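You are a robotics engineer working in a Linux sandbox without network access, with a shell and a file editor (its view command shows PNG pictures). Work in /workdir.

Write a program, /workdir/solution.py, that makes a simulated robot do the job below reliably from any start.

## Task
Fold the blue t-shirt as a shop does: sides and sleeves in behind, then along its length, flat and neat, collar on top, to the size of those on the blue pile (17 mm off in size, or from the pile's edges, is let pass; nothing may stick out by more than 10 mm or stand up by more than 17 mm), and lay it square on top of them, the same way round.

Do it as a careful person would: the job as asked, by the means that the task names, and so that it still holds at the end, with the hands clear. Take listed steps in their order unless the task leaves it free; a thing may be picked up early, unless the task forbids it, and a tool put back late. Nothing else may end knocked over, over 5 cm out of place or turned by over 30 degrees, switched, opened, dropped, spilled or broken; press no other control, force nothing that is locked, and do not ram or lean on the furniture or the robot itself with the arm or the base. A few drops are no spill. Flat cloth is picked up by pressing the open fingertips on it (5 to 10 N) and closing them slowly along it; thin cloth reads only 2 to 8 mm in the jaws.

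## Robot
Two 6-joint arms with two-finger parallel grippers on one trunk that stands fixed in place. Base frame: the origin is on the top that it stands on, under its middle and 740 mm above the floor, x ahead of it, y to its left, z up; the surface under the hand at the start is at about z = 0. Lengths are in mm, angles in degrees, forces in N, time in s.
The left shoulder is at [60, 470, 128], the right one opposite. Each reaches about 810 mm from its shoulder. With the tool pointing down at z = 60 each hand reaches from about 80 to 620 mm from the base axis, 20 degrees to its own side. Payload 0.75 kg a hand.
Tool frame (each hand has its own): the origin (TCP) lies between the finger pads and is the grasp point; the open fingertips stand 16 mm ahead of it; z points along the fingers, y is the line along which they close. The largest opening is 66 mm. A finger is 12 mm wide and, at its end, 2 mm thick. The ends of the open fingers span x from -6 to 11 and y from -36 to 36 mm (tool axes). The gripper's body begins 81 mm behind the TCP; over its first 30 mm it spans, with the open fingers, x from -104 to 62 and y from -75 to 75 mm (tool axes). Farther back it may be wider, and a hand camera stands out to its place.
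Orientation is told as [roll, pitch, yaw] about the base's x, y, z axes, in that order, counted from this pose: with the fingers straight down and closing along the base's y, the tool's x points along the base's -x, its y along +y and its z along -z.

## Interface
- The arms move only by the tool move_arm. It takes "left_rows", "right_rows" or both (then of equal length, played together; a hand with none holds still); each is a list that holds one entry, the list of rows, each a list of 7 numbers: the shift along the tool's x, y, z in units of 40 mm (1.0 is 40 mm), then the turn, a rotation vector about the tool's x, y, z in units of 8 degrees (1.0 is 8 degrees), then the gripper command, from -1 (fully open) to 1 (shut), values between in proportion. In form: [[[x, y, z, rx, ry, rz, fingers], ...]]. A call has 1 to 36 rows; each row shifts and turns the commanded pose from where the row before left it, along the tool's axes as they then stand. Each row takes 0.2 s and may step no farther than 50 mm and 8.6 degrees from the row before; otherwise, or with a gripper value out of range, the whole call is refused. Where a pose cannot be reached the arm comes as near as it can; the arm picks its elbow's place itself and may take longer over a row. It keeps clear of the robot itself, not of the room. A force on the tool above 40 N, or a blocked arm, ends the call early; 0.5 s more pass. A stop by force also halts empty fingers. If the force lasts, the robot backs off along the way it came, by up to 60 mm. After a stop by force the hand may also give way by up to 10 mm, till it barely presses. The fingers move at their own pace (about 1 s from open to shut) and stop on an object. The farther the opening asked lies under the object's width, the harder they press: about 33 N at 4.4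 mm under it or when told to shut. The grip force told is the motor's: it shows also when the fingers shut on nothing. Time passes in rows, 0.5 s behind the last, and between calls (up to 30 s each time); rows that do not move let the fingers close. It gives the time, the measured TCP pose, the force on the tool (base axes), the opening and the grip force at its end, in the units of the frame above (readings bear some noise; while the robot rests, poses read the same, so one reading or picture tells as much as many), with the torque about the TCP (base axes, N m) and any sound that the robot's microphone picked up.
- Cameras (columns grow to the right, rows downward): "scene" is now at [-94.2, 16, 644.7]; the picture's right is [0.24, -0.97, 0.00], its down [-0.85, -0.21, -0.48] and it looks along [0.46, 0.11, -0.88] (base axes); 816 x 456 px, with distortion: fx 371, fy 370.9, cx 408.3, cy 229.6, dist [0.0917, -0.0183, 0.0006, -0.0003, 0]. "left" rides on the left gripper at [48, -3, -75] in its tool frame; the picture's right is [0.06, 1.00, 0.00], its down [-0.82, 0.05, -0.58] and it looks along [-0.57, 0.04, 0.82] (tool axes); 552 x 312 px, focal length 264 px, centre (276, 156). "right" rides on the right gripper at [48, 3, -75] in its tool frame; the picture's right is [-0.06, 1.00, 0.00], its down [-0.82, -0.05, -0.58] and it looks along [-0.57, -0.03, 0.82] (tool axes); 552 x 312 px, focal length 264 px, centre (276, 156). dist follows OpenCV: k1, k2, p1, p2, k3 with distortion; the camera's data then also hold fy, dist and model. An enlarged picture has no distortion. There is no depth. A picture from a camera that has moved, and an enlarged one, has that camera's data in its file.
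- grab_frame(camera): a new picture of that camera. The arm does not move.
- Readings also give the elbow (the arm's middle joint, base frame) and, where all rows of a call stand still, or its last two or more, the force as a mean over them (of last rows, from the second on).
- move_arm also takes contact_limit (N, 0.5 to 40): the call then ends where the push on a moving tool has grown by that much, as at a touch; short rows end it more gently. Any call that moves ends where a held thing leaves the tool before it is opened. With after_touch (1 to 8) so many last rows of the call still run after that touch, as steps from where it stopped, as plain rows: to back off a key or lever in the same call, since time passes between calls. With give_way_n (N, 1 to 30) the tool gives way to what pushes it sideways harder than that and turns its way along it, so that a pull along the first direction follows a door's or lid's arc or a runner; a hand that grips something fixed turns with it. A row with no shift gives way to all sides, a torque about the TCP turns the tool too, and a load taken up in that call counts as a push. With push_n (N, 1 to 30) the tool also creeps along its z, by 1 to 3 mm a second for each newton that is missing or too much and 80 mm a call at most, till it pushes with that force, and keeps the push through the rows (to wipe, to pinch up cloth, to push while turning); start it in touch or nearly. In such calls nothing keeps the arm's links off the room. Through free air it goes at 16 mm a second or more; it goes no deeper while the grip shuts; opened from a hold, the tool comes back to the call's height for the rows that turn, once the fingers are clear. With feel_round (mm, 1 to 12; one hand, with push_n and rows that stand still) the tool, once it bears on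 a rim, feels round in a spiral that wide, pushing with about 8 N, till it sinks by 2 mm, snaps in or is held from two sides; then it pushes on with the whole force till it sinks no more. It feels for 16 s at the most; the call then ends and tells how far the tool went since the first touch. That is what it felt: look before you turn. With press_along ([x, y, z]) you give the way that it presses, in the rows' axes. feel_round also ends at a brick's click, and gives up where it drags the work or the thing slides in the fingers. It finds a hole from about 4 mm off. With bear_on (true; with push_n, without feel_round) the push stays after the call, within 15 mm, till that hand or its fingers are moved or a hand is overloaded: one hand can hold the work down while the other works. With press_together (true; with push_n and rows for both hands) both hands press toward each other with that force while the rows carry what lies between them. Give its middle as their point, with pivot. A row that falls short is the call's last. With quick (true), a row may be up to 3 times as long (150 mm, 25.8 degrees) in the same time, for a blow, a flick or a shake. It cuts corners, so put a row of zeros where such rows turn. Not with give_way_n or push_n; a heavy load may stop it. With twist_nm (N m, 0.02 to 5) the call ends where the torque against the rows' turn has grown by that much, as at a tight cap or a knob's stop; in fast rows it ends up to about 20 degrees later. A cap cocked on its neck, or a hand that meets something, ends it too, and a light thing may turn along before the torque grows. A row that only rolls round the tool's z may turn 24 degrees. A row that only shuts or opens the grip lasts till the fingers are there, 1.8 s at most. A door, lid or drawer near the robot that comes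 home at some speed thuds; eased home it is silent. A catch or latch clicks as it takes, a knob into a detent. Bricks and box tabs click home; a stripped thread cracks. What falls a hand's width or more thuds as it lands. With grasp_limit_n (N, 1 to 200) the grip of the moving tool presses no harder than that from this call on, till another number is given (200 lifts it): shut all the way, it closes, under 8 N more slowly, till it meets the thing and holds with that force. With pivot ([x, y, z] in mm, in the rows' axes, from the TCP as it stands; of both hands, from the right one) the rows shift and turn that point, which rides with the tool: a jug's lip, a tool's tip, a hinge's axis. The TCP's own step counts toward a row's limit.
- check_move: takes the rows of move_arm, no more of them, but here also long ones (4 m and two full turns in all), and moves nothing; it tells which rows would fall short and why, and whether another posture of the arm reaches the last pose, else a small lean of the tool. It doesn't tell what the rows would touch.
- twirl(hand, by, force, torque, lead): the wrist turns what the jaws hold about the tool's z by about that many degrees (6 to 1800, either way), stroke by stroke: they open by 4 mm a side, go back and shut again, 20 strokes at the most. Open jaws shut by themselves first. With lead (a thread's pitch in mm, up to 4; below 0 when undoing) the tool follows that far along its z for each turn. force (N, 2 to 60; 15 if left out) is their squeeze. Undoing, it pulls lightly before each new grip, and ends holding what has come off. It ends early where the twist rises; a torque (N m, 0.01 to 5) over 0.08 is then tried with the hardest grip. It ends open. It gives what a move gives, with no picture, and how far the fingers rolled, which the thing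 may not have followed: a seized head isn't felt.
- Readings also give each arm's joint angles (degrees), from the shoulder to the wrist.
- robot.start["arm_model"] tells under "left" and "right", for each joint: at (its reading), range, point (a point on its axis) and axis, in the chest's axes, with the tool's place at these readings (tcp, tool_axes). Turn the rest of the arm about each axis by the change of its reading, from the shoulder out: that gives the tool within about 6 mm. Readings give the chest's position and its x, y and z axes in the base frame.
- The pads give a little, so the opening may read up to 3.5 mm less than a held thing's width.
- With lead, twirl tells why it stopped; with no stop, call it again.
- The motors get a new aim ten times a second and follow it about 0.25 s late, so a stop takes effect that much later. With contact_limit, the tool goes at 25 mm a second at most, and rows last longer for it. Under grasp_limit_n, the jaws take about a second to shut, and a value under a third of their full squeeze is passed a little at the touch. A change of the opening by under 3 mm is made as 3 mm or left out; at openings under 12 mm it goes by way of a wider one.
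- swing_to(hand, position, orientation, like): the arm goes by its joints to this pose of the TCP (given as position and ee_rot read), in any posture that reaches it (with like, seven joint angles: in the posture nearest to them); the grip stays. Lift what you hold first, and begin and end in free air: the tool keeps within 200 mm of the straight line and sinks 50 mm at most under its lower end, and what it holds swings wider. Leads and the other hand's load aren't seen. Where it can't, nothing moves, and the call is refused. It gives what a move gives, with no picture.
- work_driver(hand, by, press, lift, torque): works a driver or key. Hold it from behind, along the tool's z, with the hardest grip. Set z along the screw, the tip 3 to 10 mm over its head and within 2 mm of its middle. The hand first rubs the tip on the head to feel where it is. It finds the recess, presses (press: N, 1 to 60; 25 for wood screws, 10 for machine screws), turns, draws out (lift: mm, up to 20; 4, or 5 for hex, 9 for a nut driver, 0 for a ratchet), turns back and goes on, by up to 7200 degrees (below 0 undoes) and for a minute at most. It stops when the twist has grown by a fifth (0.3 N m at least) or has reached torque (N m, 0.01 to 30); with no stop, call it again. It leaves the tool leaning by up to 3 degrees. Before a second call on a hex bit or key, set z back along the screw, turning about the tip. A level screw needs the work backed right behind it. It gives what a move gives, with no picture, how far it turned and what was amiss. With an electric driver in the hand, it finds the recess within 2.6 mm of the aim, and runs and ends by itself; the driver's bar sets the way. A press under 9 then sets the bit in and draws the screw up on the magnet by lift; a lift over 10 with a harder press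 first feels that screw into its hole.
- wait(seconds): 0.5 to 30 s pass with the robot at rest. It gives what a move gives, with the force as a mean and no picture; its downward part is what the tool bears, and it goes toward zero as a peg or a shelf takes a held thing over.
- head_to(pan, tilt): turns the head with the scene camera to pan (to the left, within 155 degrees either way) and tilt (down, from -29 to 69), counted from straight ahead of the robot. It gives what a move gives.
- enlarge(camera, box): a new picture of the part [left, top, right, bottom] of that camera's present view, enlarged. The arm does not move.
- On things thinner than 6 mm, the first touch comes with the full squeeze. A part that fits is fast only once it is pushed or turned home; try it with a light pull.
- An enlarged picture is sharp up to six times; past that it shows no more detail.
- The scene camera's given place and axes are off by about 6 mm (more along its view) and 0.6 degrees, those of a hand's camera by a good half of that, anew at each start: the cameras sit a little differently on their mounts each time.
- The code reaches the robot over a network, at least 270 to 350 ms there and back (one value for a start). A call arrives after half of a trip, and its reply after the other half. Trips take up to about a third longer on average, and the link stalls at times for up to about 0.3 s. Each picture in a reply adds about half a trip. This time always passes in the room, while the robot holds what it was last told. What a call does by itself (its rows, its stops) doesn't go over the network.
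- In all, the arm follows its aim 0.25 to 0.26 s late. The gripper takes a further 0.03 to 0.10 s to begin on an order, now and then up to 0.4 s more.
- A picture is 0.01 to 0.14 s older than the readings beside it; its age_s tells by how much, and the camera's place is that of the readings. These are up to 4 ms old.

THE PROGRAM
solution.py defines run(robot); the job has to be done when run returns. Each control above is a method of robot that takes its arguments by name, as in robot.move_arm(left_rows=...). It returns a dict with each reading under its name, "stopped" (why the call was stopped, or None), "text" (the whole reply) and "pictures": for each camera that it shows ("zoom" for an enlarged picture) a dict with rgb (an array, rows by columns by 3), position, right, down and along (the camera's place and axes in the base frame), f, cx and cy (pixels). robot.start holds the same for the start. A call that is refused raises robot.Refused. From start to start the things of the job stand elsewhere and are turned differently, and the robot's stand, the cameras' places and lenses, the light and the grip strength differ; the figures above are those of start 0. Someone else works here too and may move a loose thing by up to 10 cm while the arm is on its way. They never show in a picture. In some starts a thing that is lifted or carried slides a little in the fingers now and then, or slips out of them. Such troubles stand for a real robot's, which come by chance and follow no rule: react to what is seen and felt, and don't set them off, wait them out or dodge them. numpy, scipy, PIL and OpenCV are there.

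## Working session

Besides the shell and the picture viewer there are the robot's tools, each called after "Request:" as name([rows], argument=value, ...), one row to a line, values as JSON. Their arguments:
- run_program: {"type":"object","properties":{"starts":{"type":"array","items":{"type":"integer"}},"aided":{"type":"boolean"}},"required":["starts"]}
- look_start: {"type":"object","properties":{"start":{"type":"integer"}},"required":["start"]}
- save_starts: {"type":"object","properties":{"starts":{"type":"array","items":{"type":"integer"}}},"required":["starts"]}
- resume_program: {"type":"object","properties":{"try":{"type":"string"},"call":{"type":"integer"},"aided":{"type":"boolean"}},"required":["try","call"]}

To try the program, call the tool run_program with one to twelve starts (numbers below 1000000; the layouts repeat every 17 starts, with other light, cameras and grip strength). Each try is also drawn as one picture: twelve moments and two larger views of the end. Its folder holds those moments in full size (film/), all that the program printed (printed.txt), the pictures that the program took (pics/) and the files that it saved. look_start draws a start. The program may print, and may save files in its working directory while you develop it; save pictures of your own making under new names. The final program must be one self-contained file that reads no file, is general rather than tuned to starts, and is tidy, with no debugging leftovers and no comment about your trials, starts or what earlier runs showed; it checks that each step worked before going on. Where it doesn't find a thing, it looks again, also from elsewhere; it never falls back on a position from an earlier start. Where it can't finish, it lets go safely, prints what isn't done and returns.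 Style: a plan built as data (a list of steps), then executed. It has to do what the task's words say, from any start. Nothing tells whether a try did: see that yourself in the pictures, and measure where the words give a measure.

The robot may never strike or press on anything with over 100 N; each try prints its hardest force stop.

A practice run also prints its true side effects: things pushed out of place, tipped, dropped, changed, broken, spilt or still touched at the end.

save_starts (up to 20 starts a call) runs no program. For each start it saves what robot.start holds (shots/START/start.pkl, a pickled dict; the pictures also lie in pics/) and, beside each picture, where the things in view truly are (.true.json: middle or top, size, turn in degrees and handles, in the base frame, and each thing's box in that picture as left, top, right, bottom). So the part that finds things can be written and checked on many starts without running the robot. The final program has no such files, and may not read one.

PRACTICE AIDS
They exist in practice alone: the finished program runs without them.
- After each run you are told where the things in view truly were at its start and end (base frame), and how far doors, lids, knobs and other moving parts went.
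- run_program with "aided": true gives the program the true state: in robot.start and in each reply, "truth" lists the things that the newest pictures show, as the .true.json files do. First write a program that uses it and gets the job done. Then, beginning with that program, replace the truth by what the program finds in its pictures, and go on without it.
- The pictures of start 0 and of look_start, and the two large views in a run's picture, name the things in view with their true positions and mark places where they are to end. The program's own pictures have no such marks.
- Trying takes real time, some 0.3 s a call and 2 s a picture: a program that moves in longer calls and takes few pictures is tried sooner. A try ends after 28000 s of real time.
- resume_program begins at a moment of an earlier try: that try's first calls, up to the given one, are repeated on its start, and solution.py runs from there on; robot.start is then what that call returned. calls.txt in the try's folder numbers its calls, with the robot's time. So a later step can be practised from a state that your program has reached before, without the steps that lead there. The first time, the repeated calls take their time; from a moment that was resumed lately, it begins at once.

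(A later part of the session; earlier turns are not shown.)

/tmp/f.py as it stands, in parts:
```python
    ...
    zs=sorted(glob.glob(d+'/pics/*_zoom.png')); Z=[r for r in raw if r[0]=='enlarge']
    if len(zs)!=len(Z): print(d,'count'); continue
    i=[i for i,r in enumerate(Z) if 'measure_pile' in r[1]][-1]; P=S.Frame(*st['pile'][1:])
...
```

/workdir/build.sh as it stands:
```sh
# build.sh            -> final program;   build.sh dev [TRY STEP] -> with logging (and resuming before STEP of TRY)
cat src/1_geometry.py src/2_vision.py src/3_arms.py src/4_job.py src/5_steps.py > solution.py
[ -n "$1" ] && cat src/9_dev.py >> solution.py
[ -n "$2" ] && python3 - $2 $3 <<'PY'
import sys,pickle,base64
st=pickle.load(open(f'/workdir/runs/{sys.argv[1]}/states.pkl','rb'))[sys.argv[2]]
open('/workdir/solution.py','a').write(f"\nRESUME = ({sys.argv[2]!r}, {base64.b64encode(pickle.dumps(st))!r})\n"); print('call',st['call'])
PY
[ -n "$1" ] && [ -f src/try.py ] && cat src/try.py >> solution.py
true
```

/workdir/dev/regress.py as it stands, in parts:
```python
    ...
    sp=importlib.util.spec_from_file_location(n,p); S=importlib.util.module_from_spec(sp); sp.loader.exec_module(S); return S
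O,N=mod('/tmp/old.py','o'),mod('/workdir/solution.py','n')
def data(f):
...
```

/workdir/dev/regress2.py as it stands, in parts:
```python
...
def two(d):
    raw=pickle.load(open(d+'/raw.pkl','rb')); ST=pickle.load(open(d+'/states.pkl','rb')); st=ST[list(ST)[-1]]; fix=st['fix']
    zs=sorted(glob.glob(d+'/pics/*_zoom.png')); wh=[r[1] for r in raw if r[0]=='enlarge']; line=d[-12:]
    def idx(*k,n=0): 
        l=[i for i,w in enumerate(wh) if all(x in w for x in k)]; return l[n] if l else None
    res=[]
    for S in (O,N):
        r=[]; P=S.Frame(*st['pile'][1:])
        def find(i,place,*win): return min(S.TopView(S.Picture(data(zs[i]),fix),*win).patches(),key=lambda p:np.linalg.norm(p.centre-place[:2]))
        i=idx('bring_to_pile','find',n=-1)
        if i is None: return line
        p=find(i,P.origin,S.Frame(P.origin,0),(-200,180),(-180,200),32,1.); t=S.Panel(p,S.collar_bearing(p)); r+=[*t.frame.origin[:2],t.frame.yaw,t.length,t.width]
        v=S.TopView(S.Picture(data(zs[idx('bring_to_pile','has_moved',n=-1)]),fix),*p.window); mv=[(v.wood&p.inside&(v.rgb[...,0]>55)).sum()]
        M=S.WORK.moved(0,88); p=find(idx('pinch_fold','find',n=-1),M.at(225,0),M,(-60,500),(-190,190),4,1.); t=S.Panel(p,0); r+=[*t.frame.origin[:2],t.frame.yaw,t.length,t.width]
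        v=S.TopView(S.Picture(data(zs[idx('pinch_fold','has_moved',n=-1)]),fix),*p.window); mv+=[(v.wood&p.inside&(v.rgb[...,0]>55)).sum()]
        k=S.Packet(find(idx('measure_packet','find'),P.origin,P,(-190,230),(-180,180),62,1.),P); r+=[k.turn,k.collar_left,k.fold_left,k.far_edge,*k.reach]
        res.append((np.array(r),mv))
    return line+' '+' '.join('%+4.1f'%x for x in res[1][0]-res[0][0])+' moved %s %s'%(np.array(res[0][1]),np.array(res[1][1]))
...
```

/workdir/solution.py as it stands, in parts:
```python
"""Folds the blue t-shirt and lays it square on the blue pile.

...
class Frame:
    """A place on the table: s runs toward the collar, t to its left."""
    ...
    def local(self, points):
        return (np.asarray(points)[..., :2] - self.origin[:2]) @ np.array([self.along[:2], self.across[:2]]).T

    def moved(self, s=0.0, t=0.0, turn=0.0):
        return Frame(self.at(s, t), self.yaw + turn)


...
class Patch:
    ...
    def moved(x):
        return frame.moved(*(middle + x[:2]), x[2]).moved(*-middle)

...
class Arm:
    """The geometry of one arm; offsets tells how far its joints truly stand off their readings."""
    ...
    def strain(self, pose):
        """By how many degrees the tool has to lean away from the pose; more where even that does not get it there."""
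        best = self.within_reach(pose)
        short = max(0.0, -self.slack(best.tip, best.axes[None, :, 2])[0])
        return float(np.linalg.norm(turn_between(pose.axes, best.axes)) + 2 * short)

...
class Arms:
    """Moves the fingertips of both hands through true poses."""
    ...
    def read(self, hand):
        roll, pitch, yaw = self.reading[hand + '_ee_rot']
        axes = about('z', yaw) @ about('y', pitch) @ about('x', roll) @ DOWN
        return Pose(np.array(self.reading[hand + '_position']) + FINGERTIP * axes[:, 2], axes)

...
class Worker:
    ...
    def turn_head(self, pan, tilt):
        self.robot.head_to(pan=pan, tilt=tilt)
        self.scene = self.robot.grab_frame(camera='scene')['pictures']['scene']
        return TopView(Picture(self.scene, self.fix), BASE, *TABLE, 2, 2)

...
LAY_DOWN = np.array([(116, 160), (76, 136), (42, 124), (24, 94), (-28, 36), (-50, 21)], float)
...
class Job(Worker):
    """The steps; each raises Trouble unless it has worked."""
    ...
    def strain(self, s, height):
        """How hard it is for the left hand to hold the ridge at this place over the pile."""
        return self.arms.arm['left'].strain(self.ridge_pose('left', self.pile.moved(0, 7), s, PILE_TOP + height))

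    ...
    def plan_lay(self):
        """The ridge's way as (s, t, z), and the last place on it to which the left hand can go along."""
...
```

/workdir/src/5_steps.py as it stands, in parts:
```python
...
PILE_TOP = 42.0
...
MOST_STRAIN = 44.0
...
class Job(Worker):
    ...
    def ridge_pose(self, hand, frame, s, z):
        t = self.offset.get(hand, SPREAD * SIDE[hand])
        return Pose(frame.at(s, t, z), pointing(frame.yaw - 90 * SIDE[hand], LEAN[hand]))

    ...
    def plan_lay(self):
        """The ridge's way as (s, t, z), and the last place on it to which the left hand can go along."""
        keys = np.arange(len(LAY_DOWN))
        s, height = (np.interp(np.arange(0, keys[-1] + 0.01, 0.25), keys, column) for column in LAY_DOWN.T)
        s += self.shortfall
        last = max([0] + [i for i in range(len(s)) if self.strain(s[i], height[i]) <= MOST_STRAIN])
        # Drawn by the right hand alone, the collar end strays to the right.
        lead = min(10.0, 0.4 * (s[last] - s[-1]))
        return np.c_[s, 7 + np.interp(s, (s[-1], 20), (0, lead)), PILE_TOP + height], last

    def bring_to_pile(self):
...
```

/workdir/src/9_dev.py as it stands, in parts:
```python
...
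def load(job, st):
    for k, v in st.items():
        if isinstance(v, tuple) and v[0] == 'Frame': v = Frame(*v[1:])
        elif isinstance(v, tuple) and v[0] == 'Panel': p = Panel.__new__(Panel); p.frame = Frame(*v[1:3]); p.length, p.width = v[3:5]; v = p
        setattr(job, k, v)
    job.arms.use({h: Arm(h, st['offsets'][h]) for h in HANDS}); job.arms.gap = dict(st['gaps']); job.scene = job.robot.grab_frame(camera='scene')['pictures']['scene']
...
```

View /tmp/t.png

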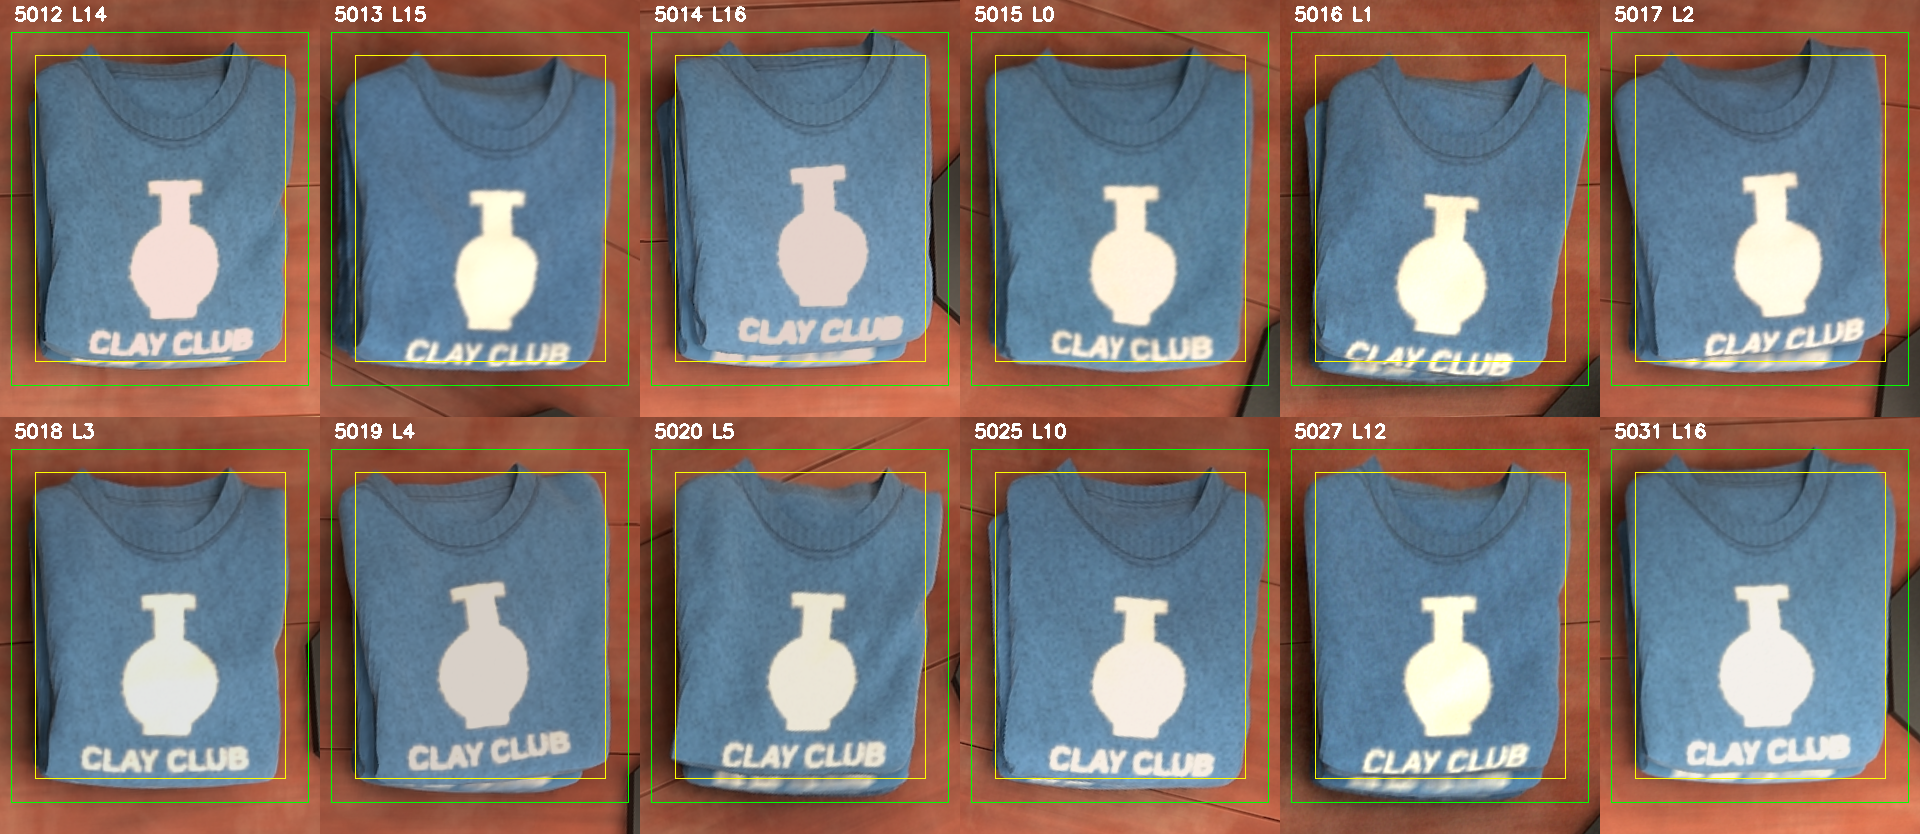

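```bash
cd /workdir; sed -i "s/if len(zs)!=len(Z): print(d,'count'); continue/if len(zs)<len(Z) or '118' in d: continue/" /tmp/f.py; python3 /tmp/f.py
```

```text
runs/033_start175 IndexError('list index out of range')
L x y yaw | est-true s t yaw len | neck rel. to used frame s t run
[[  16.    62.  -261.     2.     2.7    4.2    1.8  222.1  115.2   -6.4   32. ]
 [  16.    62.  -265.     0.     7.6    1.4    1.7  223.4   96.4   29.6   32. ]
 [  16.    71.  -223.    18.     3.4   -0.7    1.1  221.8   93.6  -34.    29. ]
 [  16.    74.  -252.    -3.     3.2    2.7    3.   221.4  109.4  -25.9   33. ]
 [  16.    75.  -250.    -1.     4.4    3.9    2.1  220.6  100.6  -27.    33. ]
 [  14.    89.  -184.    -2.    -6.8    1.7    1.4  218.3  104.5   -9.3   29. ]
 [  14.    89.  -184.    -2.    -3.5    2.2    1.6  219.5  109.5   -3.4   32. ]
 [   3.   107.  -236.    -4.    -4.4   -2.2   -0.1  221.   103.7    5.2   32. ]
 [   3.   108.  -236.    -4.    -2.1   -1.4    0.   219.9  106.5  -15.4   33. ]
 [   3.   108.  -236.    -4.    -3.2   -1.6    0.1  220.3  105.7    9.8   29. ]
 [   0.   136.  -213.    19.    -9.6    4.7   -0.6  219.6  113.2  -19.3   32. ]
 [   0.   136.  -213.    18.   -10.     2.6    0.8  220.5  115.1    2.1   29. ]
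 [   0.   136.  -213.    19.    -7.4    5.1   -0.3  219.4  110.1   -8.9   33. ]
 [  13.   160.  -218.    18.     1.8    1.    -0.2  219.   108.2    6.5   32. ]
 [  13.   160.  -218.    18.     2.6    0.6   -0.2  219.    98.    26.8   29. ]
 [  13.   160.  -218.    18.     4.6   -0.5   -0.   220.3   95.4  -12.    33. ]
 [   5.   168.  -257.   -24.     4.     0.7    0.3  219.8  109.4   -7.4   32. ]
 [   2.   182.  -240.     7.     8.2    0.3    0.6  220.    94.   -18.9   32. ]
 [   4.   192.  -231.     1.     2.3    1.5    0.2  220.    98.7   -0.4   29. ]
 [   4.   192.  -231.     1.     4.9   -0.7    0.3  219.4   93.7    5.    33. ]
 [   9.   201.  -236.   -22.    -4.6    1.6    0.2  221.1  106.    -6.9   33. ]
 [   9.   201.  -236.   -22.    -3.     2.7    0.5  222.    97.3    1.9   32. ]
 [  10.   212.  -159.    14.    -3.7   -1.9   -0.3  219.9  112.9   -2.7   29. ]
 [   6.   214.  -211.   -16.    -9.4   -2.3    0.3  221.5  102.4   33.1   29. ]
 [   6.   214.  -211.   -16.    -7.1   -0.9    0.5  221.6  106.5    3.4   32. ]
 [  15.   245.  -283.    27.     8.1   -2.8   -0.7  219.8   92.8   -3.8   33. ]
 [  15.   246.  -283.    27.     6.6   -2.8   -0.6  219.5   89.1   -1.    32. ]
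 [   7.   250.  -201.     8.     2.     0.9    0.6  220.5  100.1   -4.2   33. ]
 [   7.   250.  -201.     8.    -1.4   -1.7    0.6  221.4  106.8    3.    29. ]
 [   1.   252.  -287.    -2.    -1.2    1.4    0.8  220.8  103.5    8.2   29. ]
 [   1.   253.  -287.    -2.     1.3    0.7    0.5  221.6   96.3   10.8   33. ]
 [  12.   272.  -276.    -1.    -6.7   -4.9   -0.8  223.8  107.5   -0.3   29. ]
 [  12.   272.  -274.     0.    -5.3   -4.8   -0.5  224.3  107.6   11.8   29. ]
 [  12.   273.  -271.    -1.     0.1   -3.9   -0.3  220.6   94.8    6.5   32. ]
 [  12.   273.  -275.    -4.    -5.4   -3.8   -0.3  222.9  100.4   -0.6   33. ]]
s [-1.5 -1.8 -7.7  2.4] 5.3 4.5
t [ 0.2 -2.1  0.9 -0. ] 2.6 2.1
yaw [ 0.5 -0.8 -0.2 -0.4] 0.9 0.6
neck s [103.8  -1.7   7.3  -2. ] 6.9 6.2
neck t [-1.   7.1  0.7 -3.5] 14.4 13.3
```

View /tmp/t.png

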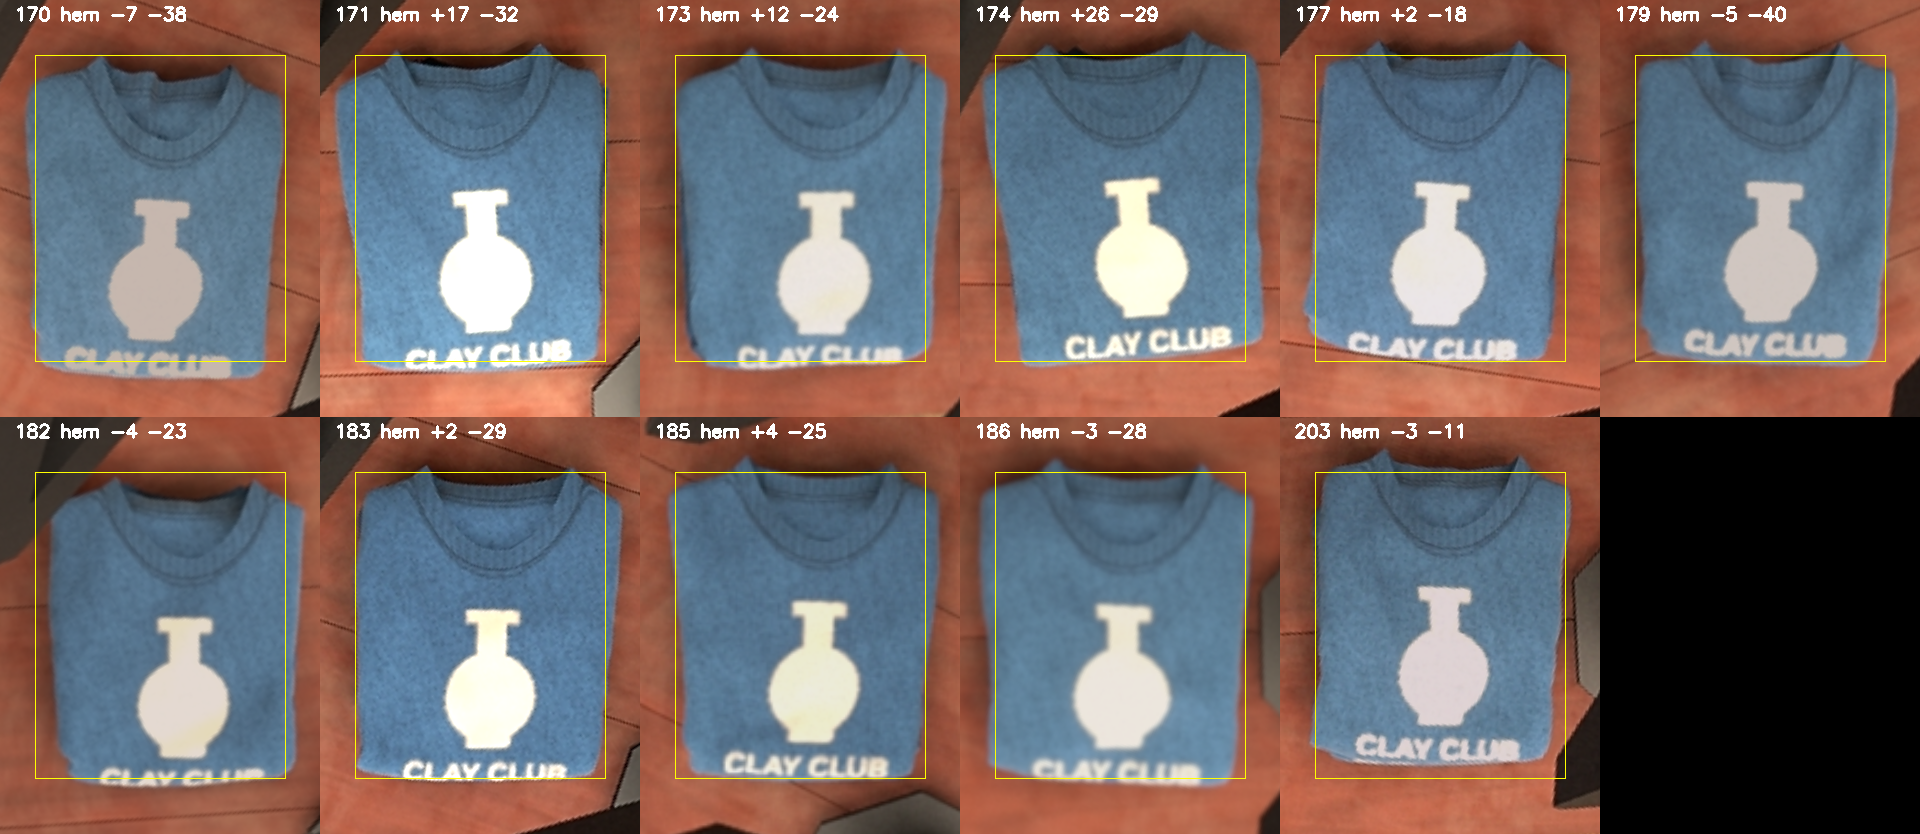

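```bash
cd /workdir; cat > /tmp/g.py <<'E'
import sys,glob,json,pickle,numpy as np,cv2,importlib.util
sp=importlib.util.spec_from_file_location('sol','/workdir/solution.py'); S=importlib.util.module_from_spec(sp); sp.loader.exec_module(S)
rows=[]
def solo(P,off=None):
    j=S.Job.__new__(S.Job); j.pile=P; j.offset={}; j.shortfall=0; j.arms=S.Arms.__new__(S.Arms); j.arms.arm={h:S.Arm(h,off[h]) if off else S.Arm(h) for h in S.HANDS}
    way,last=j.plan_lay(); return way[last,0]-way[-1,0], j.strain(*S.LAY_DOWN[0]), j.strain(*S.LAY_DOWN[-1])
for d in sorted(glob.glob('runs/029_*')+glob.glob('runs/03[23]_*')):
  try:
    raw=pickle.load(open(d+'/raw.pkl','rb')); ST=pickle.load(open(d+'/states.pkl','rb')); st=ST[list(ST)[-1]]; P=S.Frame(*st['pile'][1:])
    T=[r[3]['truth'] for r in raw if len(r[3].get('truth',[]))>2]; Pl=max([q for q in T[-1] if q['name'].startswith('folded')],key=lambda t:t['centre'][2]); F=S.Frame(Pl['centre'],Pl['yaw']+90)
    k=[k for k,r in enumerate(raw) if r[1].startswith('pat')][-1]; sh=[q for r in raw[k:] for q in r[3].get('truth',[]) if q['name']=='blue t-shirt' and r[0] in('enlarge','grab_frame')][0]
    rows.append((int(d[5:8]),int(d.split('start')[-1])%17,*F.origin[:2],F.yaw,*solo(P,st['offsets']),*F.local(np.array(sh['neck'])),*F.local(np.array(sh['centre']))))
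  except Exception as e: print(d,repr(e))
U={5000:(182,-240,-83,286,-225,175,-241),5001:(108,-236,-94,221,-235,104,-241),5002:(192,-231,-89,300,-229,186,-233),5003:(168,-257,-114,251,-307,159,-256),5004:(214,-212,-106,315,-233,206,-203),5005:(250,-201,-82,351,-177,240,-205),5006:(169,-247,-92,265,-262,151,-247),5007:(201,-236,-112,298,-278,203,-233),5008:(212,-159,-76,312,-139,203,-160),5009:(134,-231,-98,242,-235,123,-227),5010:(273,-276,-94,371,-291,261,-273),5011:(160,-218,-72,257,-195,149,-223),
5012:(89,-184,-92,196,-191,85,-185),5013:(245,-283,-63,337,-244,236,-286),5014:(76,-249,-92,190,-256,79,-249),5015:(136,-213,-72,236,-183,127,-214),5016:(252,-287,-92,349,-303,240,-288),5017:(182,-240,-83,284,-215,180,-235),5018:(108,-236,-94,211,-244,98,-236),5019:(192,-231,-89,300,-209,189,-233),5020:(168,-257,-114,259,-311,167,-254),5025:(212,-159,-76,319,-148,205,-164),5027:(273,-277,-94,375,-287,269,-272),5031:(77,-251,-92,193,-247,77,-251)}
for n,u in U.items():
    F=S.Frame(u[:2],u[2]+90); rows.append((34,n%17,*u[:2],F.yaw,*solo(F),*F.local(np.array(u[3:5])),*F.local(np.array(u[5:7]))))
a=np.array(rows); a=a[np.lexsort((a[:,0],a[:,2]))]; np.set_printoptions(precision=1,suppress=True,linewidth=150,threshold=9999); print('run L x y yaw solo strain0 strain1 neck s t middle s t'); print(a.round().astype(int))
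a=a[a[:,0]>29]
for nm,X in (('x',np.c_[np.ones(len(a)),(a[:,2]-170)/100]),('solo',np.c_[np.ones(len(a)),a[:,5]/10]),('x solo',np.c_[np.ones(len(a)),(a[:,2]-170)/100,a[:,5]/10]),('x y yaw solo',np.c_[np.ones(len(a)),(a[:,2]-170)/100,(a[:,3]+235)/100,a[:,4]/20,a[:,5]/10])):
    for k,w in ((8,'neck s'),(10,'mid s'),(9,'neck t'),(11,'mid t')):
        c=np.linalg.lstsq(X,a[:,k],rcond=None)[0]; print(nm,'|',w,c,a[:,k].std().round(1),(a[:,k]-X@c).std().round(1))
E
python3 /tmp/g.py
```

```text
runs/033_start175 IndexError('list index out of range')
run L x y yaw solo strain0 strain1 neck s t middle s t
[[  32   16   62 -265    0   61    8   99  104   31  -12    2]
 [  32   16   62 -261    2   61    9  105  118   -2   -1   -2]
 [  29   16   71 -223   18   83   19  100   97  -35  -12   -7]
 [  33   16   74 -252   -3   35    2   63  113  -23   -1   -6]
 [  33   16   75 -250   -1   35    3   63  105  -23   -5   -4]
 [  34   16   76 -249   -2   35    2   67  114   -3    3    0]
 [  34   16   77 -251   -2   35    2   67  116    8    0    0]
 [  29   14   89 -184   -2    0    0   44   98   -8  -15    3]
 [  32   14   89 -184   -2    0    0   44  106   -1   -6    0]
 [  34   14   89 -184   -2    6    0   45  107   -3   -4   -1]
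 [  32    3  107 -236   -4    0    0   41   99    3   -8   -8]
 [  29    3  108 -236   -4    0    0   41  103    8   -9    1]
 [  33    3  108 -236   -4    0    0   41  104  -17   -4   -5]
 [  34    3  108 -236   -4    0    0   41  113    9   -4   -5]
 [  34    3  108 -236   -4    0    0   41  103   -1  -10   -1]
 [  34   11  134 -231   -8    0    1   25  108   11  -11    2]
 [  29    0  136 -213   18   16    0   47  106    5  -12    3]
 [  32    0  136 -213   19   16    0   47  104  -15   -8   -1]
 [  33    0  136 -213   19   11    0   47  103   -4   -7    1]
 [  34    0  136 -213   18   22    2   51  104   -2   -9    2]
 [  29   13  160 -218   18    0    0   42  100   27   -6    3]
 [  32   13  160 -218   18    0    0   42  110    7   -3    2]
 [  33   13  160 -218   18    0    0   42  100  -13   -9   -3]
 [  34   13  160 -218   18    0    0   42   99   -8  -12   -1]
 [  32    5  168 -257  -24    0   31    3  113   -7    0    1]
 [  34    5  168 -257  -24    0   31    0   96  -12   -9   -3]
 [  34    5  168 -257  -24    0   31    0  105  -12   -2    2]
 [  34    8  169 -247   -2    0    4   21   96  -12  -18   -1]
 [  32    2  182 -240    7    0    0   26  102  -19   -7   -4]
 [  34    2  182 -240    7    0    0   27  105    2   -7    0]
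 [  34    2  182 -240    7    0    0   27  104   12   -1    5]
 [  29    4  192 -231    1    0    0   16  101    1  -15   -1]
 [  33    4  192 -231    1    0    0   15   99    4  -10   -1]
 [  34    4  192 -231    1    0    0   16  108    0   -6   -2]
 [  34    4  192 -231    1    0    0   16  108   20   -3   -2]
 [  32    9  201 -236  -22    0   24    0   94    5  -20    7]
 [  33    9  201 -236  -22    0   25    0  101   -5  -11   -1]
 [  34    9  201 -236  -22    0   26    0  106   -3    1    4]
 [  29   10  212 -159   14    0    0   17  109   -5   -4    1]
 [  34   10  212 -159   14    0    0   19  102   -5   -9    1]
 [  34   10  212 -159   14    0    0   19  106  -15   -8   -3]
 [  29    6  214 -211  -16    0   13    0   93   31  -11    8]
 [  32    6  214 -211  -16    0   13    0   99    2  -14    0]
 [  34    6  214 -212  -16    0   15    0  103    8  -10    6]
 [  33   15  245 -283   27    0    0   28  101   -7  -12    5]
 [  34   15  245 -283   27    0    0   32  100   -7   -9    1]
 [  32   15  246 -283   27    0    2   29   96   -4  -16    4]
 [  29    7  250 -201    8    0    0    5  105    1   -9    6]
 [  33    7  250 -201    8    0    0    4  103   -3   -8    3]
 [  34    7  250 -201    8    0    0    6  103   10  -10   -3]
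 [  29    1  252 -287   -2    0   25    6  102   10  -14    6]
 [  34    1  252 -287   -2    0   27    1   97  -13  -12   -1]
 [  33    1  253 -287   -2    0   26    6   98   11  -12    6]
 [  29   12  272 -274    0    0   25    2  102    7  -10    6]
 [  29   12  272 -276   -1    0   27    1  101   -5  -13   -3]
 [  32   12  273 -271   -1    0   26    0   93    3  -12    3]
 [  33   12  273 -275   -4    0   30    0   95   -4  -11    5]
 [  34   12  273 -276   -4    0   30    0   99   -8  -12    2]
 [  34   12  273 -277   -4    0   30    0  102   -3   -4    5]]
x | neck s [103.7  -5.8] 5.7 4.4
x | mid s [-7.7 -3.7] 4.9 4.4
x | neck t [-2.3  0.1] 10.6 10.6
x | mid t [0.2 2.7] 3.4 2.9
solo | neck s [102.2   1.9] 5.7 4.9
solo | mid s [-8.5  1. ] 4.9 4.7
solo | neck t [-2.7  0.6] 10.6 10.5
solo | mid t [ 0.5 -0.4] 3.4 3.3
x solo | neck s [103.2  -4.7   0.7] 5.7 4.3
x solo | mid s [-7.7 -3.5  0.1] 4.9 4.4
x solo | neck t [-3.1  1.8  1.1] 10.6 10.5
x solo | mid t [-0.3  3.7  0.6] 3.4 2.8
x y yaw solo | neck s [103.1  -3.9   2.8  -0.3   1. ] 5.7 4.2
x y yaw solo | mid s [-7.8 -3.2  0.3 -0.7  0.2] 4.9 4.3
x y yaw solo | neck t [-3.2  2.9  2.8 -1.7  1.5] 10.6 10.4
x y yaw solo | mid t [-0.3  3.7 -0.3 -0.5  0.6] 3.4 2.8
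```

```bash
cd /workdir; python3 - <<'E'
p='src/5_steps.py'; s=open(p).read()
a="""        s += self.shortfall
        last = max([0] + [i for i in range(len(s)) if self.strain(s[i], height[i]) <= MOST_STRAIN])
        # Drawn by the right hand alone, the collar end strays to the right.
        lead = min(10.0, 0.4 * (s[last] - s[-1]))
        return np.c_[s, 7 + np.interp(s, (s[-1], 20), (0, lead)), PILE_TOP + height], last
"""
b="""        # The nearer the pile stands, the farther back the ridge has to be drawn.
        ending = np.interp(s, (s[-1], 20), (1, 0))
        s += self.shortfall + ending * 0.055 * (self.pile.origin[0] - 150)
        last = max([0] + [i for i in range(len(s)) if self.strain(s[i], height[i]) <= MOST_STRAIN])
        # Drawn by the right hand alone, the collar end strays to the right.
        lead = min(10.0, 0.4 * (s[last] - s[-1]))
        return np.c_[s, 7 + (1 - ending) * lead, PILE_TOP + height], last
"""
assert a in s; s=s.replace(a,b); open(p,'w').write(s)
E
sh build.sh; python3 dev/dry.py 0 1 3 14 15; cp solution.py dev/final_v3.py; python3 - <<'E'
import importlib.util,numpy as np
np.set_printoptions(precision=1,suppress=True)
for f in ('v2','v3'):
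    sp=importlib.util.spec_from_file_location('sol','/workdir/dev/final_%s.py'%f); S=importlib.util.module_from_spec(sp); sp.loader.exec_module(S)
    for P in ((80,-247,0),(83,-182,-1),(105,-237,-4),(128,-209,18),(268,-279,-4),(253,-286,27)):
        j=S.Job.__new__(S.Job); j.pile=S.Frame(P[:2],P[2]); j.offset={}; j.shortfall=0; j.arms=S.Arms.__new__(S.Arms); j.arms.arm={h:S.Arm(h) for h in S.HANDS}
        way,last=j.plan_lay(); print(f,P,way[0],way[last],way[-1],'right strain %.0f'%j.arms.arm['right'].strain(j.ridge_pose('right',j.pile.moved(0,7),way[-1,0],way[-1,2])))
E
```

```text
===== 0
Could not see that it lies square and neat: it does not lie on the pile.
Not done: see that it lies square and neat.
===== 1
Could not see that it lies square and neat: it does not lie on the pile.
Not done: see that it lies square and neat.
===== 3
Could not see that it lies square and neat: it does not lie on the pile.
Not done: see that it lies square and neat.
===== 14
Could not see that it lies square and neat: it does not lie on the pile.
Not done: see that it lies square and neat.
===== 15
Could not see that it lies square and neat: it does not lie on the pile.
Not done: see that it lies square and neat.
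v2 (80, -247, 0) [116.  17. 202.] [ -2.   13.9 107. ] [-50.   7.  63.] right strain 25
v2 (83, -182, -1) [116.   11.4 202. ] [-39.    7.7  70.5] [-50.   7.  63.] right strain 20
v2 (105, -237, -4) [116.   7. 202.] [-50.   7.  63.] [-50.   7.  63.] right strain 22
v2 (128, -209, 18) [116.  17. 202.] [-15.   12.   92.5] [-50.   7.  63.] right strain 7
v2 (268, -279, -4) [116.   7. 202.] [-50.   7.  63.] [-50.   7.  63.] right strain 0
v2 (253, -286, 27) [116.   7. 202.] [-50.   7.  63.] [-50.   7.  63.] right strain 0
v3 (80, -247, 0) [116.  17. 202.] [ -3.2  13.9 107. ] [-53.9   7.   63. ] right strain 26
v3 (83, -182, -1) [116.   13.9 202. ] [-36.3   8.6  74.2] [-53.7   7.   63. ] right strain 20
v3 (105, -237, -4) [116.   7. 202.] [-52.5   7.   63. ] [-52.5   7.   63. ] right strain 22
v3 (128, -209, 18) [116.  17. 202.] [-15.6  12.   92.5] [-51.2   7.   63. ] right strain 7
v3 (268, -279, -4) [116.   7. 202.] [-43.5   7.   63. ] [-43.5   7.   63. ] right strain 0
v3 (253, -286, 27) [116.   7. 202.] [-44.3   7.   63. ] [-44.3   7.   63. ] right strain 0
```

Request:
run_program(starts=[699993,699995,699998,699999,700000,700001,700003,700004,700005,700006,700007,700008])

```text
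start 699993: the program ran to its end; ended at 274 s after 127 calls; force stops 0; side effects: none; picture: runs/036_start699993/film.png
truly, at the start (base frame, mm): blue t-shirt middle [291.0, 87.0, 2.0], its own corners (two of the hem, then the upper outer ends) [[37.0, 216.0, 2.0], [87.0, -113.0, 2.0], [443.0, -145.0, 3.0], [366.0, 354.0, 3.0]], the middle of its top edge [492.0, 118.0, 2.0], 100% lying open; folded blue t-shirt middle [253.0, -287.0, 31.0], turned -92.0 degrees; folded blue t-shirt middle [263.0, -297.0, 10.0], turned -94.0 degrees
truly, at the end (base frame, mm): blue t-shirt middle [249.0, -292.0, 54.0], its own corners (two of the hem, then the upper outer ends) [[336.0, -286.0, 49.0], [332.0, -319.0, 48.0], [315.0, -239.0, 60.0], [280.0, -335.0, 52.0]], the middle of its top edge [367.0, -293.0, 42.0], 27% lying open; folded blue t-shirt middle [253.0, -287.0, 31.0], turned -92.0 degrees; folded blue t-shirt middle [263.0, -297.0, 10.0], turned -94.0 degrees
The shirt lies folded and square on the pile.

start 699995: the program ran to its end; ended at 251 s after 112 calls; force stops 0; side effects: none; picture: runs/036_start699995/film.png
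truly, at the start (base frame, mm): blue t-shirt middle [299.0, 110.0, 2.0], its own corners (two of the hem, then the upper outer ends) [[81.0, 295.0, 2.0], [55.0, -37.0, 2.0], [394.0, -150.0, 3.0], [433.0, 353.0, 3.0]], the middle of its top edge [501.0, 95.0, 2.0], 100% lying open; folded blue t-shirt middle [108.0, -236.0, 31.0], turned -94.0 degrees; folded blue t-shirt middle [117.0, -249.0, 10.0], turned -97.0 degrees
truly, at the end (base frame, mm): blue t-shirt middle [100.0, -240.0, 53.0], its own corners (two of the hem, then the upper outer ends) [[186.0, -234.0, 51.0], [154.0, -274.0, 56.0], [165.0, -193.0, 58.0], [144.0, -291.0, 51.0]], the middle of its top edge [210.0, -228.0, 43.0], 26% lying open; folded blue t-shirt middle [108.0, -236.0, 31.0], turned -94.0 degrees; folded blue t-shirt middle [117.0, -249.0, 10.0], turned -97.0 degrees
The shirt lies folded and square on the pile.

start 699998: the program ran to its end; ended at 244 s after 117 calls; force stops 0; side effects: none; picture: runs/036_start699998/film.png
truly, at the start (base frame, mm): blue t-shirt middle [293.0, 178.0, 2.0], its own corners (two of the hem, then the upper outer ends) [[46.0, 321.0, 2.0], [79.0, -11.0, 2.0], [431.0, -62.0, 2.0], [383.0, 440.0, 3.0]], the middle of its top edge [495.0, 197.0, 2.0], 100% lying open; folded blue t-shirt middle [214.0, -211.0, 31.0], turned -106.0 degrees; folded blue t-shirt middle [221.0, -222.0, 10.0], turned -108.0 degrees
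truly, at the end (base frame, mm): blue t-shirt middle [213.0, -203.0, 54.0], its own corners (two of the hem, then the upper outer ends) [[305.0, -223.0, 52.0], [296.0, -239.0, 51.0], [269.0, -151.0, 65.0], [251.0, -252.0, 52.0]], the middle of its top edge [317.0, -238.0, 43.0], 27% lying open; folded blue t-shirt middle [214.0, -212.0, 31.0], turned -106.0 degrees; folded blue t-shirt middle [221.0, -222.0, 10.0], turned -108.0 degrees
The shirt lies folded and square on the pile.

start 699999: the program ran to its end; ended at 249 s after 115 calls; force stops 0; side effects: none; picture: runs/036_start699999/film.png
truly, at the start (base frame, mm): blue t-shirt middle [289.0, 208.0, 2.0], its own corners (two of the hem, then the upper outer ends) [[24.0, 313.0, 2.0], [105.0, -10.0, 2.0], [462.0, -9.0, 3.0], [339.0, 480.0, 3.0]], the middle of its top edge [486.0, 257.0, 2.0], 100% lying open; folded blue t-shirt middle [250.0, -201.0, 31.0], turned -82.0 degrees; folded blue t-shirt middle [264.0, -202.0, 10.0], turned -85.0 degrees
truly, at the end (base frame, mm): blue t-shirt middle [245.0, -202.0, 53.0], its own corners (two of the hem, then the upper outer ends) [[346.0, -180.0, 46.0], [331.0, -202.0, 50.0], [284.0, -135.0, 65.0], [285.0, -253.0, 54.0]], the middle of its top edge [356.0, -185.0, 44.0], 26% lying open; folded blue t-shirt middle [250.0, -201.0, 31.0], turned -82.0 degrees; folded blue t-shirt middle [264.0, -202.0, 10.0], turned -85.0 degrees
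The shirt lies folded and square on the pile.

start 700000: the program ran to its end; ended at 257 s after 119 calls; force stops 0; side effects: none; picture: runs/036_start700000/film.png
truly, at the start (base frame, mm): blue t-shirt middle [306.0, 121.0, 2.0], its own corners (two of the hem, then the upper outer ends) [[73.0, 286.0, 2.0], [76.0, -47.0, 2.0], [423.0, -130.0, 3.0], [419.0, 374.0, 3.0]], the middle of its top edge [509.0, 123.0, 2.0], 100% lying open; folded blue t-shirt middle [169.0, -247.0, 31.0], turned -92.0 degrees; folded blue t-shirt middle [180.0, -257.0, 10.0], turned -94.0 degrees
truly, at the end (base frame, mm): blue t-shirt middle [165.0, -249.0, 53.0], its own corners (two of the hem, then the upper outer ends) [[274.0, -227.0, 46.0], [253.0, -269.0, 57.0], [208.0, -195.0, 60.0], [194.0, -307.0, 51.0]], the middle of its top edge [278.0, -257.0, 48.0], 26% lying open; folded blue t-shirt middle [169.0, -247.0, 31.0], turned -92.0 degrees; folded blue t-shirt middle [180.0, -257.0, 10.0], turned -94.0 degrees
The shirt lies folded and square on the pile.

start 700001: the program ran to its end; ended at 254 s after 113 calls; force stops 0; side effects: none; picture: runs/036_start700001/film.png
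truly, at the start (base frame, mm): blue t-shirt middle [286.0, 111.0, 2.0], its own corners (two of the hem, then the upper outer ends) [[18.0, 209.0, 2.0], [107.0, -112.0, 2.0], [464.0, -102.0, 3.0], [329.0, 384.0, 3.0]], the middle of its top edge [481.0, 165.0, 2.0], 100% lying open; folded blue t-shirt middle [201.0, -236.0, 31.0], turned -113.0 degrees; folded blue t-shirt middle [206.0, -242.0, 10.0], turned -115.0 degrees
truly, at the end (base frame, mm): blue t-shirt middle [192.0, -227.0, 54.0], its own corners (two of the hem, then the upper outer ends) [[290.0, -233.0, 52.0], [273.0, -277.0, 49.0], [264.0, -190.0, 61.0], [204.0, -290.0, 52.0]], the middle of its top edge [303.0, -259.0, 43.0], 26% lying open; folded blue t-shirt middle [201.0, -236.0, 31.0], turned -112.0 degrees; folded blue t-shirt middle [206.0, -242.0, 10.0], turned -115.0 degrees
The shirt lies folded and square on the pile.

start 700003: the program ran to its end; ended at 264 s after 121 calls; force stops 0; side effects: none; picture: runs/036_start700003/film.png
truly, at the start (base frame, mm): blue t-shirt middle [288.0, 166.0, 2.0], its own corners (two of the hem, then the upper outer ends) [[18.0, 258.0, 2.0], [115.0, -61.0, 2.0], [471.0, -42.0, 3.0], [324.0, 441.0, 3.0]], the middle of its top edge [482.0, 225.0, 2.0], 100% lying open; folded blue t-shirt middle [134.0, -231.0, 31.0], turned -98.0 degrees; folded blue t-shirt middle [143.0, -246.0, 10.0], turned -101.0 degrees
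truly, at the end (base frame, mm): blue t-shirt middle [124.0, -229.0, 53.0], its own corners (two of the hem, then the upper outer ends) [[220.0, -234.0, 51.0], [215.0, -261.0, 54.0], [183.0, -183.0, 58.0], [150.0, -289.0, 53.0]], the middle of its top edge [230.0, -252.0, 44.0], 26% lying open; folded blue t-shirt middle [134.0, -231.0, 31.0], turned -98.0 degrees; folded blue t-shirt middle [143.0, -246.0, 10.0], turned -101.0 degrees
The shirt lies folded and square on the pile.

start 700004: the program ran to its end; ended at 294 s after 137 calls; force stops 0; side effects: none; picture: runs/036_start700004/film.png
truly, at the start (base frame, mm): blue t-shirt middle [271.0, 131.0, 2.0], its own corners (two of the hem, then the upper outer ends) [[1.0, 222.0, 2.0], [99.0, -96.0, 2.0], [455.0, -77.0, 3.0], [305.0, 405.0, 2.0]], the middle of its top edge [465.0, 190.0, 2.0], 100% lying open; folded blue t-shirt middle [263.0, -305.0, 31.0], turned -114.0 degrees; folded blue t-shirt middle [268.0, -311.0, 10.0], turned -117.0 degrees
truly, at the end (base frame, mm): blue t-shirt middle [266.0, -271.0, 54.0], its own corners (two of the hem, then the upper outer ends) [[366.0, -273.0, 48.0], [354.0, -295.0, 50.0], [318.0, -214.0, 58.0], [289.0, -318.0, 51.0]], the middle of its top edge [374.0, -281.0, 44.0], 26% lying open; folded blue t-shirt middle [273.0, -275.0, 31.0], turned -93.0 degrees; folded blue t-shirt middle [283.0, -287.0, 10.0], turned -96.0 degrees
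The shirt lies folded and square on the pile.

start 700005: the program ran to its end; ended at 263 s after 117 calls; force stops 0; side effects: none; picture: runs/036_start700005/film.png
truly, at the start (base frame, mm): blue t-shirt middle [262.0, 162.0, 2.0], its own corners (two of the hem, then the upper outer ends) [[-14.0, 234.0, 2.0], [106.0, -77.0, 2.0], [460.0, -32.0, 3.0], [277.0, 439.0, 3.0]], the middle of its top edge [451.0, 236.0, 2.0], 100% lying open; folded blue t-shirt middle [160.0, -218.0, 31.0], turned -72.0 degrees; folded blue t-shirt middle [173.0, -218.0, 10.0], turned -75.0 degrees
truly, at the end (base frame, mm): blue t-shirt middle [152.0, -221.0, 53.0], its own corners (two of the hem, then the upper outer ends) [[244.0, -186.0, 54.0], [246.0, -211.0, 55.0], [180.0, -151.0, 56.0], [202.0, -266.0, 52.0]], the middle of its top edge [261.0, -195.0, 52.0], 26% lying open; folded blue t-shirt middle [160.0, -218.0, 31.0], turned -72.0 degrees; folded blue t-shirt middle [173.0, -218.0, 10.0], turned -75.0 degrees
The shirt lies folded and square on the pile.

start 700006: the program ran to its end; ended at 254 s after 115 calls; force stops 0; side effects: none; picture: runs/036_start700006/film.png
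truly, at the start (base frame, mm): blue t-shirt middle [276.0, 171.0, 2.0], its own corners (two of the hem, then the upper outer ends) [[-4.0, 226.0, 2.0], [134.0, -77.0, 2.0], [485.0, -11.0, 3.0], [275.0, 448.0, 3.0]], the middle of its top edge [460.0, 255.0, 2.0], 100% lying open
truly, at the end (base frame, mm): blue t-shirt middle [78.0, -185.0, 53.0], its own corners (two of the hem, then the upper outer ends) [[173.0, -179.0, 52.0], [164.0, -204.0, 54.0], [126.0, -123.0, 64.0], [115.0, -251.0, 53.0]], the middle of its top edge [190.0, -186.0, 44.0], 26% lying open; folded blue t-shirt middle [89.0, -184.0, 31.0], turned -92.0 degrees; folded blue t-shirt middle [100.0, -194.0, 10.0], turned -94.0 degrees
The shirt lies folded and square on the pile.

start 700007: the program ran to its end; ended at 270 s after 130 calls; force stops 0; side effects: none; picture: runs/036_start700007/film.png
truly, at the start (base frame, mm): blue t-shirt middle [276.0, 142.0, 2.0], its own corners (two of the hem, then the upper outer ends) [[15.0, 257.0, 2.0], [84.0, -69.0, 2.0], [441.0, -81.0, 3.0], [336.0, 413.0, 3.0]], the middle of its top edge [474.0, 184.0, 2.0], 100% lying open; folded blue t-shirt middle [246.0, -283.0, 31.0], turned -63.0 degrees; folded blue t-shirt middle [258.0, -289.0, 10.0], turned -66.0 degrees
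truly, at the end (base frame, mm): blue t-shirt middle [238.0, -285.0, 53.0], its own corners (two of the hem, then the upper outer ends) [[326.0, -257.0, 49.0], [338.0, -294.0, 54.0], [246.0, -229.0, 57.0], [301.0, -308.0, 52.0]], the middle of its top edge [335.0, -237.0, 43.0], 27% lying open; folded blue t-shirt middle [245.0, -283.0, 31.0], turned -63.0 degrees; folded blue t-shirt middle [258.0, -289.0, 10.0], turned -66.0 degrees
The shirt lies folded and square on the pile.

start 700008: the program ran to its end; ended at 355 s after 161 calls; force stops 0; side effects: none; picture: runs/036_start700008/film.png
truly, at the start (base frame, mm): blue t-shirt middle [248.0, 188.0, 2.0], its own corners (two of the hem, then the upper outer ends) [[-29.0, 258.0, 2.0], [94.0, -52.0, 2.0], [447.0, -4.0, 3.0], [261.0, 465.0, 3.0]], the middle of its top edge [436.0, 263.0, 2.0], 100% lying open; folded blue t-shirt middle [72.0, -223.0, 31.0], turned -72.0 degrees; folded blue t-shirt middle [85.0, -224.0, 10.0], turned -74.0 degrees
truly, at the end (base frame, mm): blue t-shirt middle [73.0, -250.0, 54.0], its own corners (two of the hem, then the upper outer ends) [[178.0, -241.0, 45.0], [155.0, -266.0, 51.0], [125.0, -195.0, 63.0], [110.0, -307.0, 51.0]], the middle of its top edge [189.0, -270.0, 42.0], 27% lying open; folded blue t-shirt middle [76.0, -248.0, 31.0], turned -93.0 degrees; folded blue t-shirt middle [90.0, -250.0, 10.0], turned -90.0 degrees
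The shirt lies folded and square on the pile.
```

```bash
cd /workdir; cmp solution.py dev/final_v3.py && cmp solution.py runs/036_start700008/solution.py && echo same; python3 dev/strips2.py 036; cp /tmp/t.png /tmp/t2.png; python3 dev/judge.py 036 700004:273,-275,-93 700008:76,-248,-93
```

```text
same
699993 lays 3 len 438 widths [151. 154. 159. 169. 174. 171.]
699995 lays 1 len 439 widths [153. 155. 162. 170. 174. 175.]
699998 lays 1 len 444 widths [153. 156. 163. 174. 178. 175.]
699999 lays 1 len 442 widths [153. 156. 162. 170. 173. 167.]
700000 lays 1 len 444 widths [150. 154. 159. 169. 173. 162.]
700001 lays 1 len 441 widths [163. 161. 165. 168. 168. 167.]
700003 lays 1 len 440 widths [146. 148. 160. 171. 177. 177.]
700004 lays 1 len 441 widths [144. 147. 159. 173. 177. 175.]
700005 lays 1 len 438 widths [146. 145. 157. 169. 176. 177.]
700006 lays 1 len 437 widths [152. 154. 159. 169. 174. 171.]
700007 lays 1 len 439 widths [142. 145. 155. 168. 174. 176.]
700008 lays 1 len 440 widths [139. 144. 156. 172. 177. 174.]
699993 L1  near -124 far +111..+121 | left +90..+97 right -93..-101
699995 L3  near -118 far +106..+119 | left +90..+95 right -89..-98
699998 L6  near -125 far +102..+114 | left +84..+103 right -84..-87
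699999 L7  near -122 far +102..+117 | left +91..+95 right -85..-96
700000 L8  near -115 far +108..+124 | left +89..+96 right -91..-97
700001 L9  near -124 far +100..+112 | left +83..+100 right -83..-84
700003 L11 near -118 far +97..+109 | left +87..+93 right -81..-100
700004 L12 near -126 far +99..+112 | left +91..+94 right -83..-93
700005 L13 near -114 far +103..+114 | left +93..+97 right -86..-99
700006 L14 near -116 far +101..+112 | left +87..+94 right -86..-92
700007 L15 near -116 far +100..+112 | left +99..+103 right -84..-98
700008 L16 near -111 far +113..+125 | left +86..+102 right -95..-102
```

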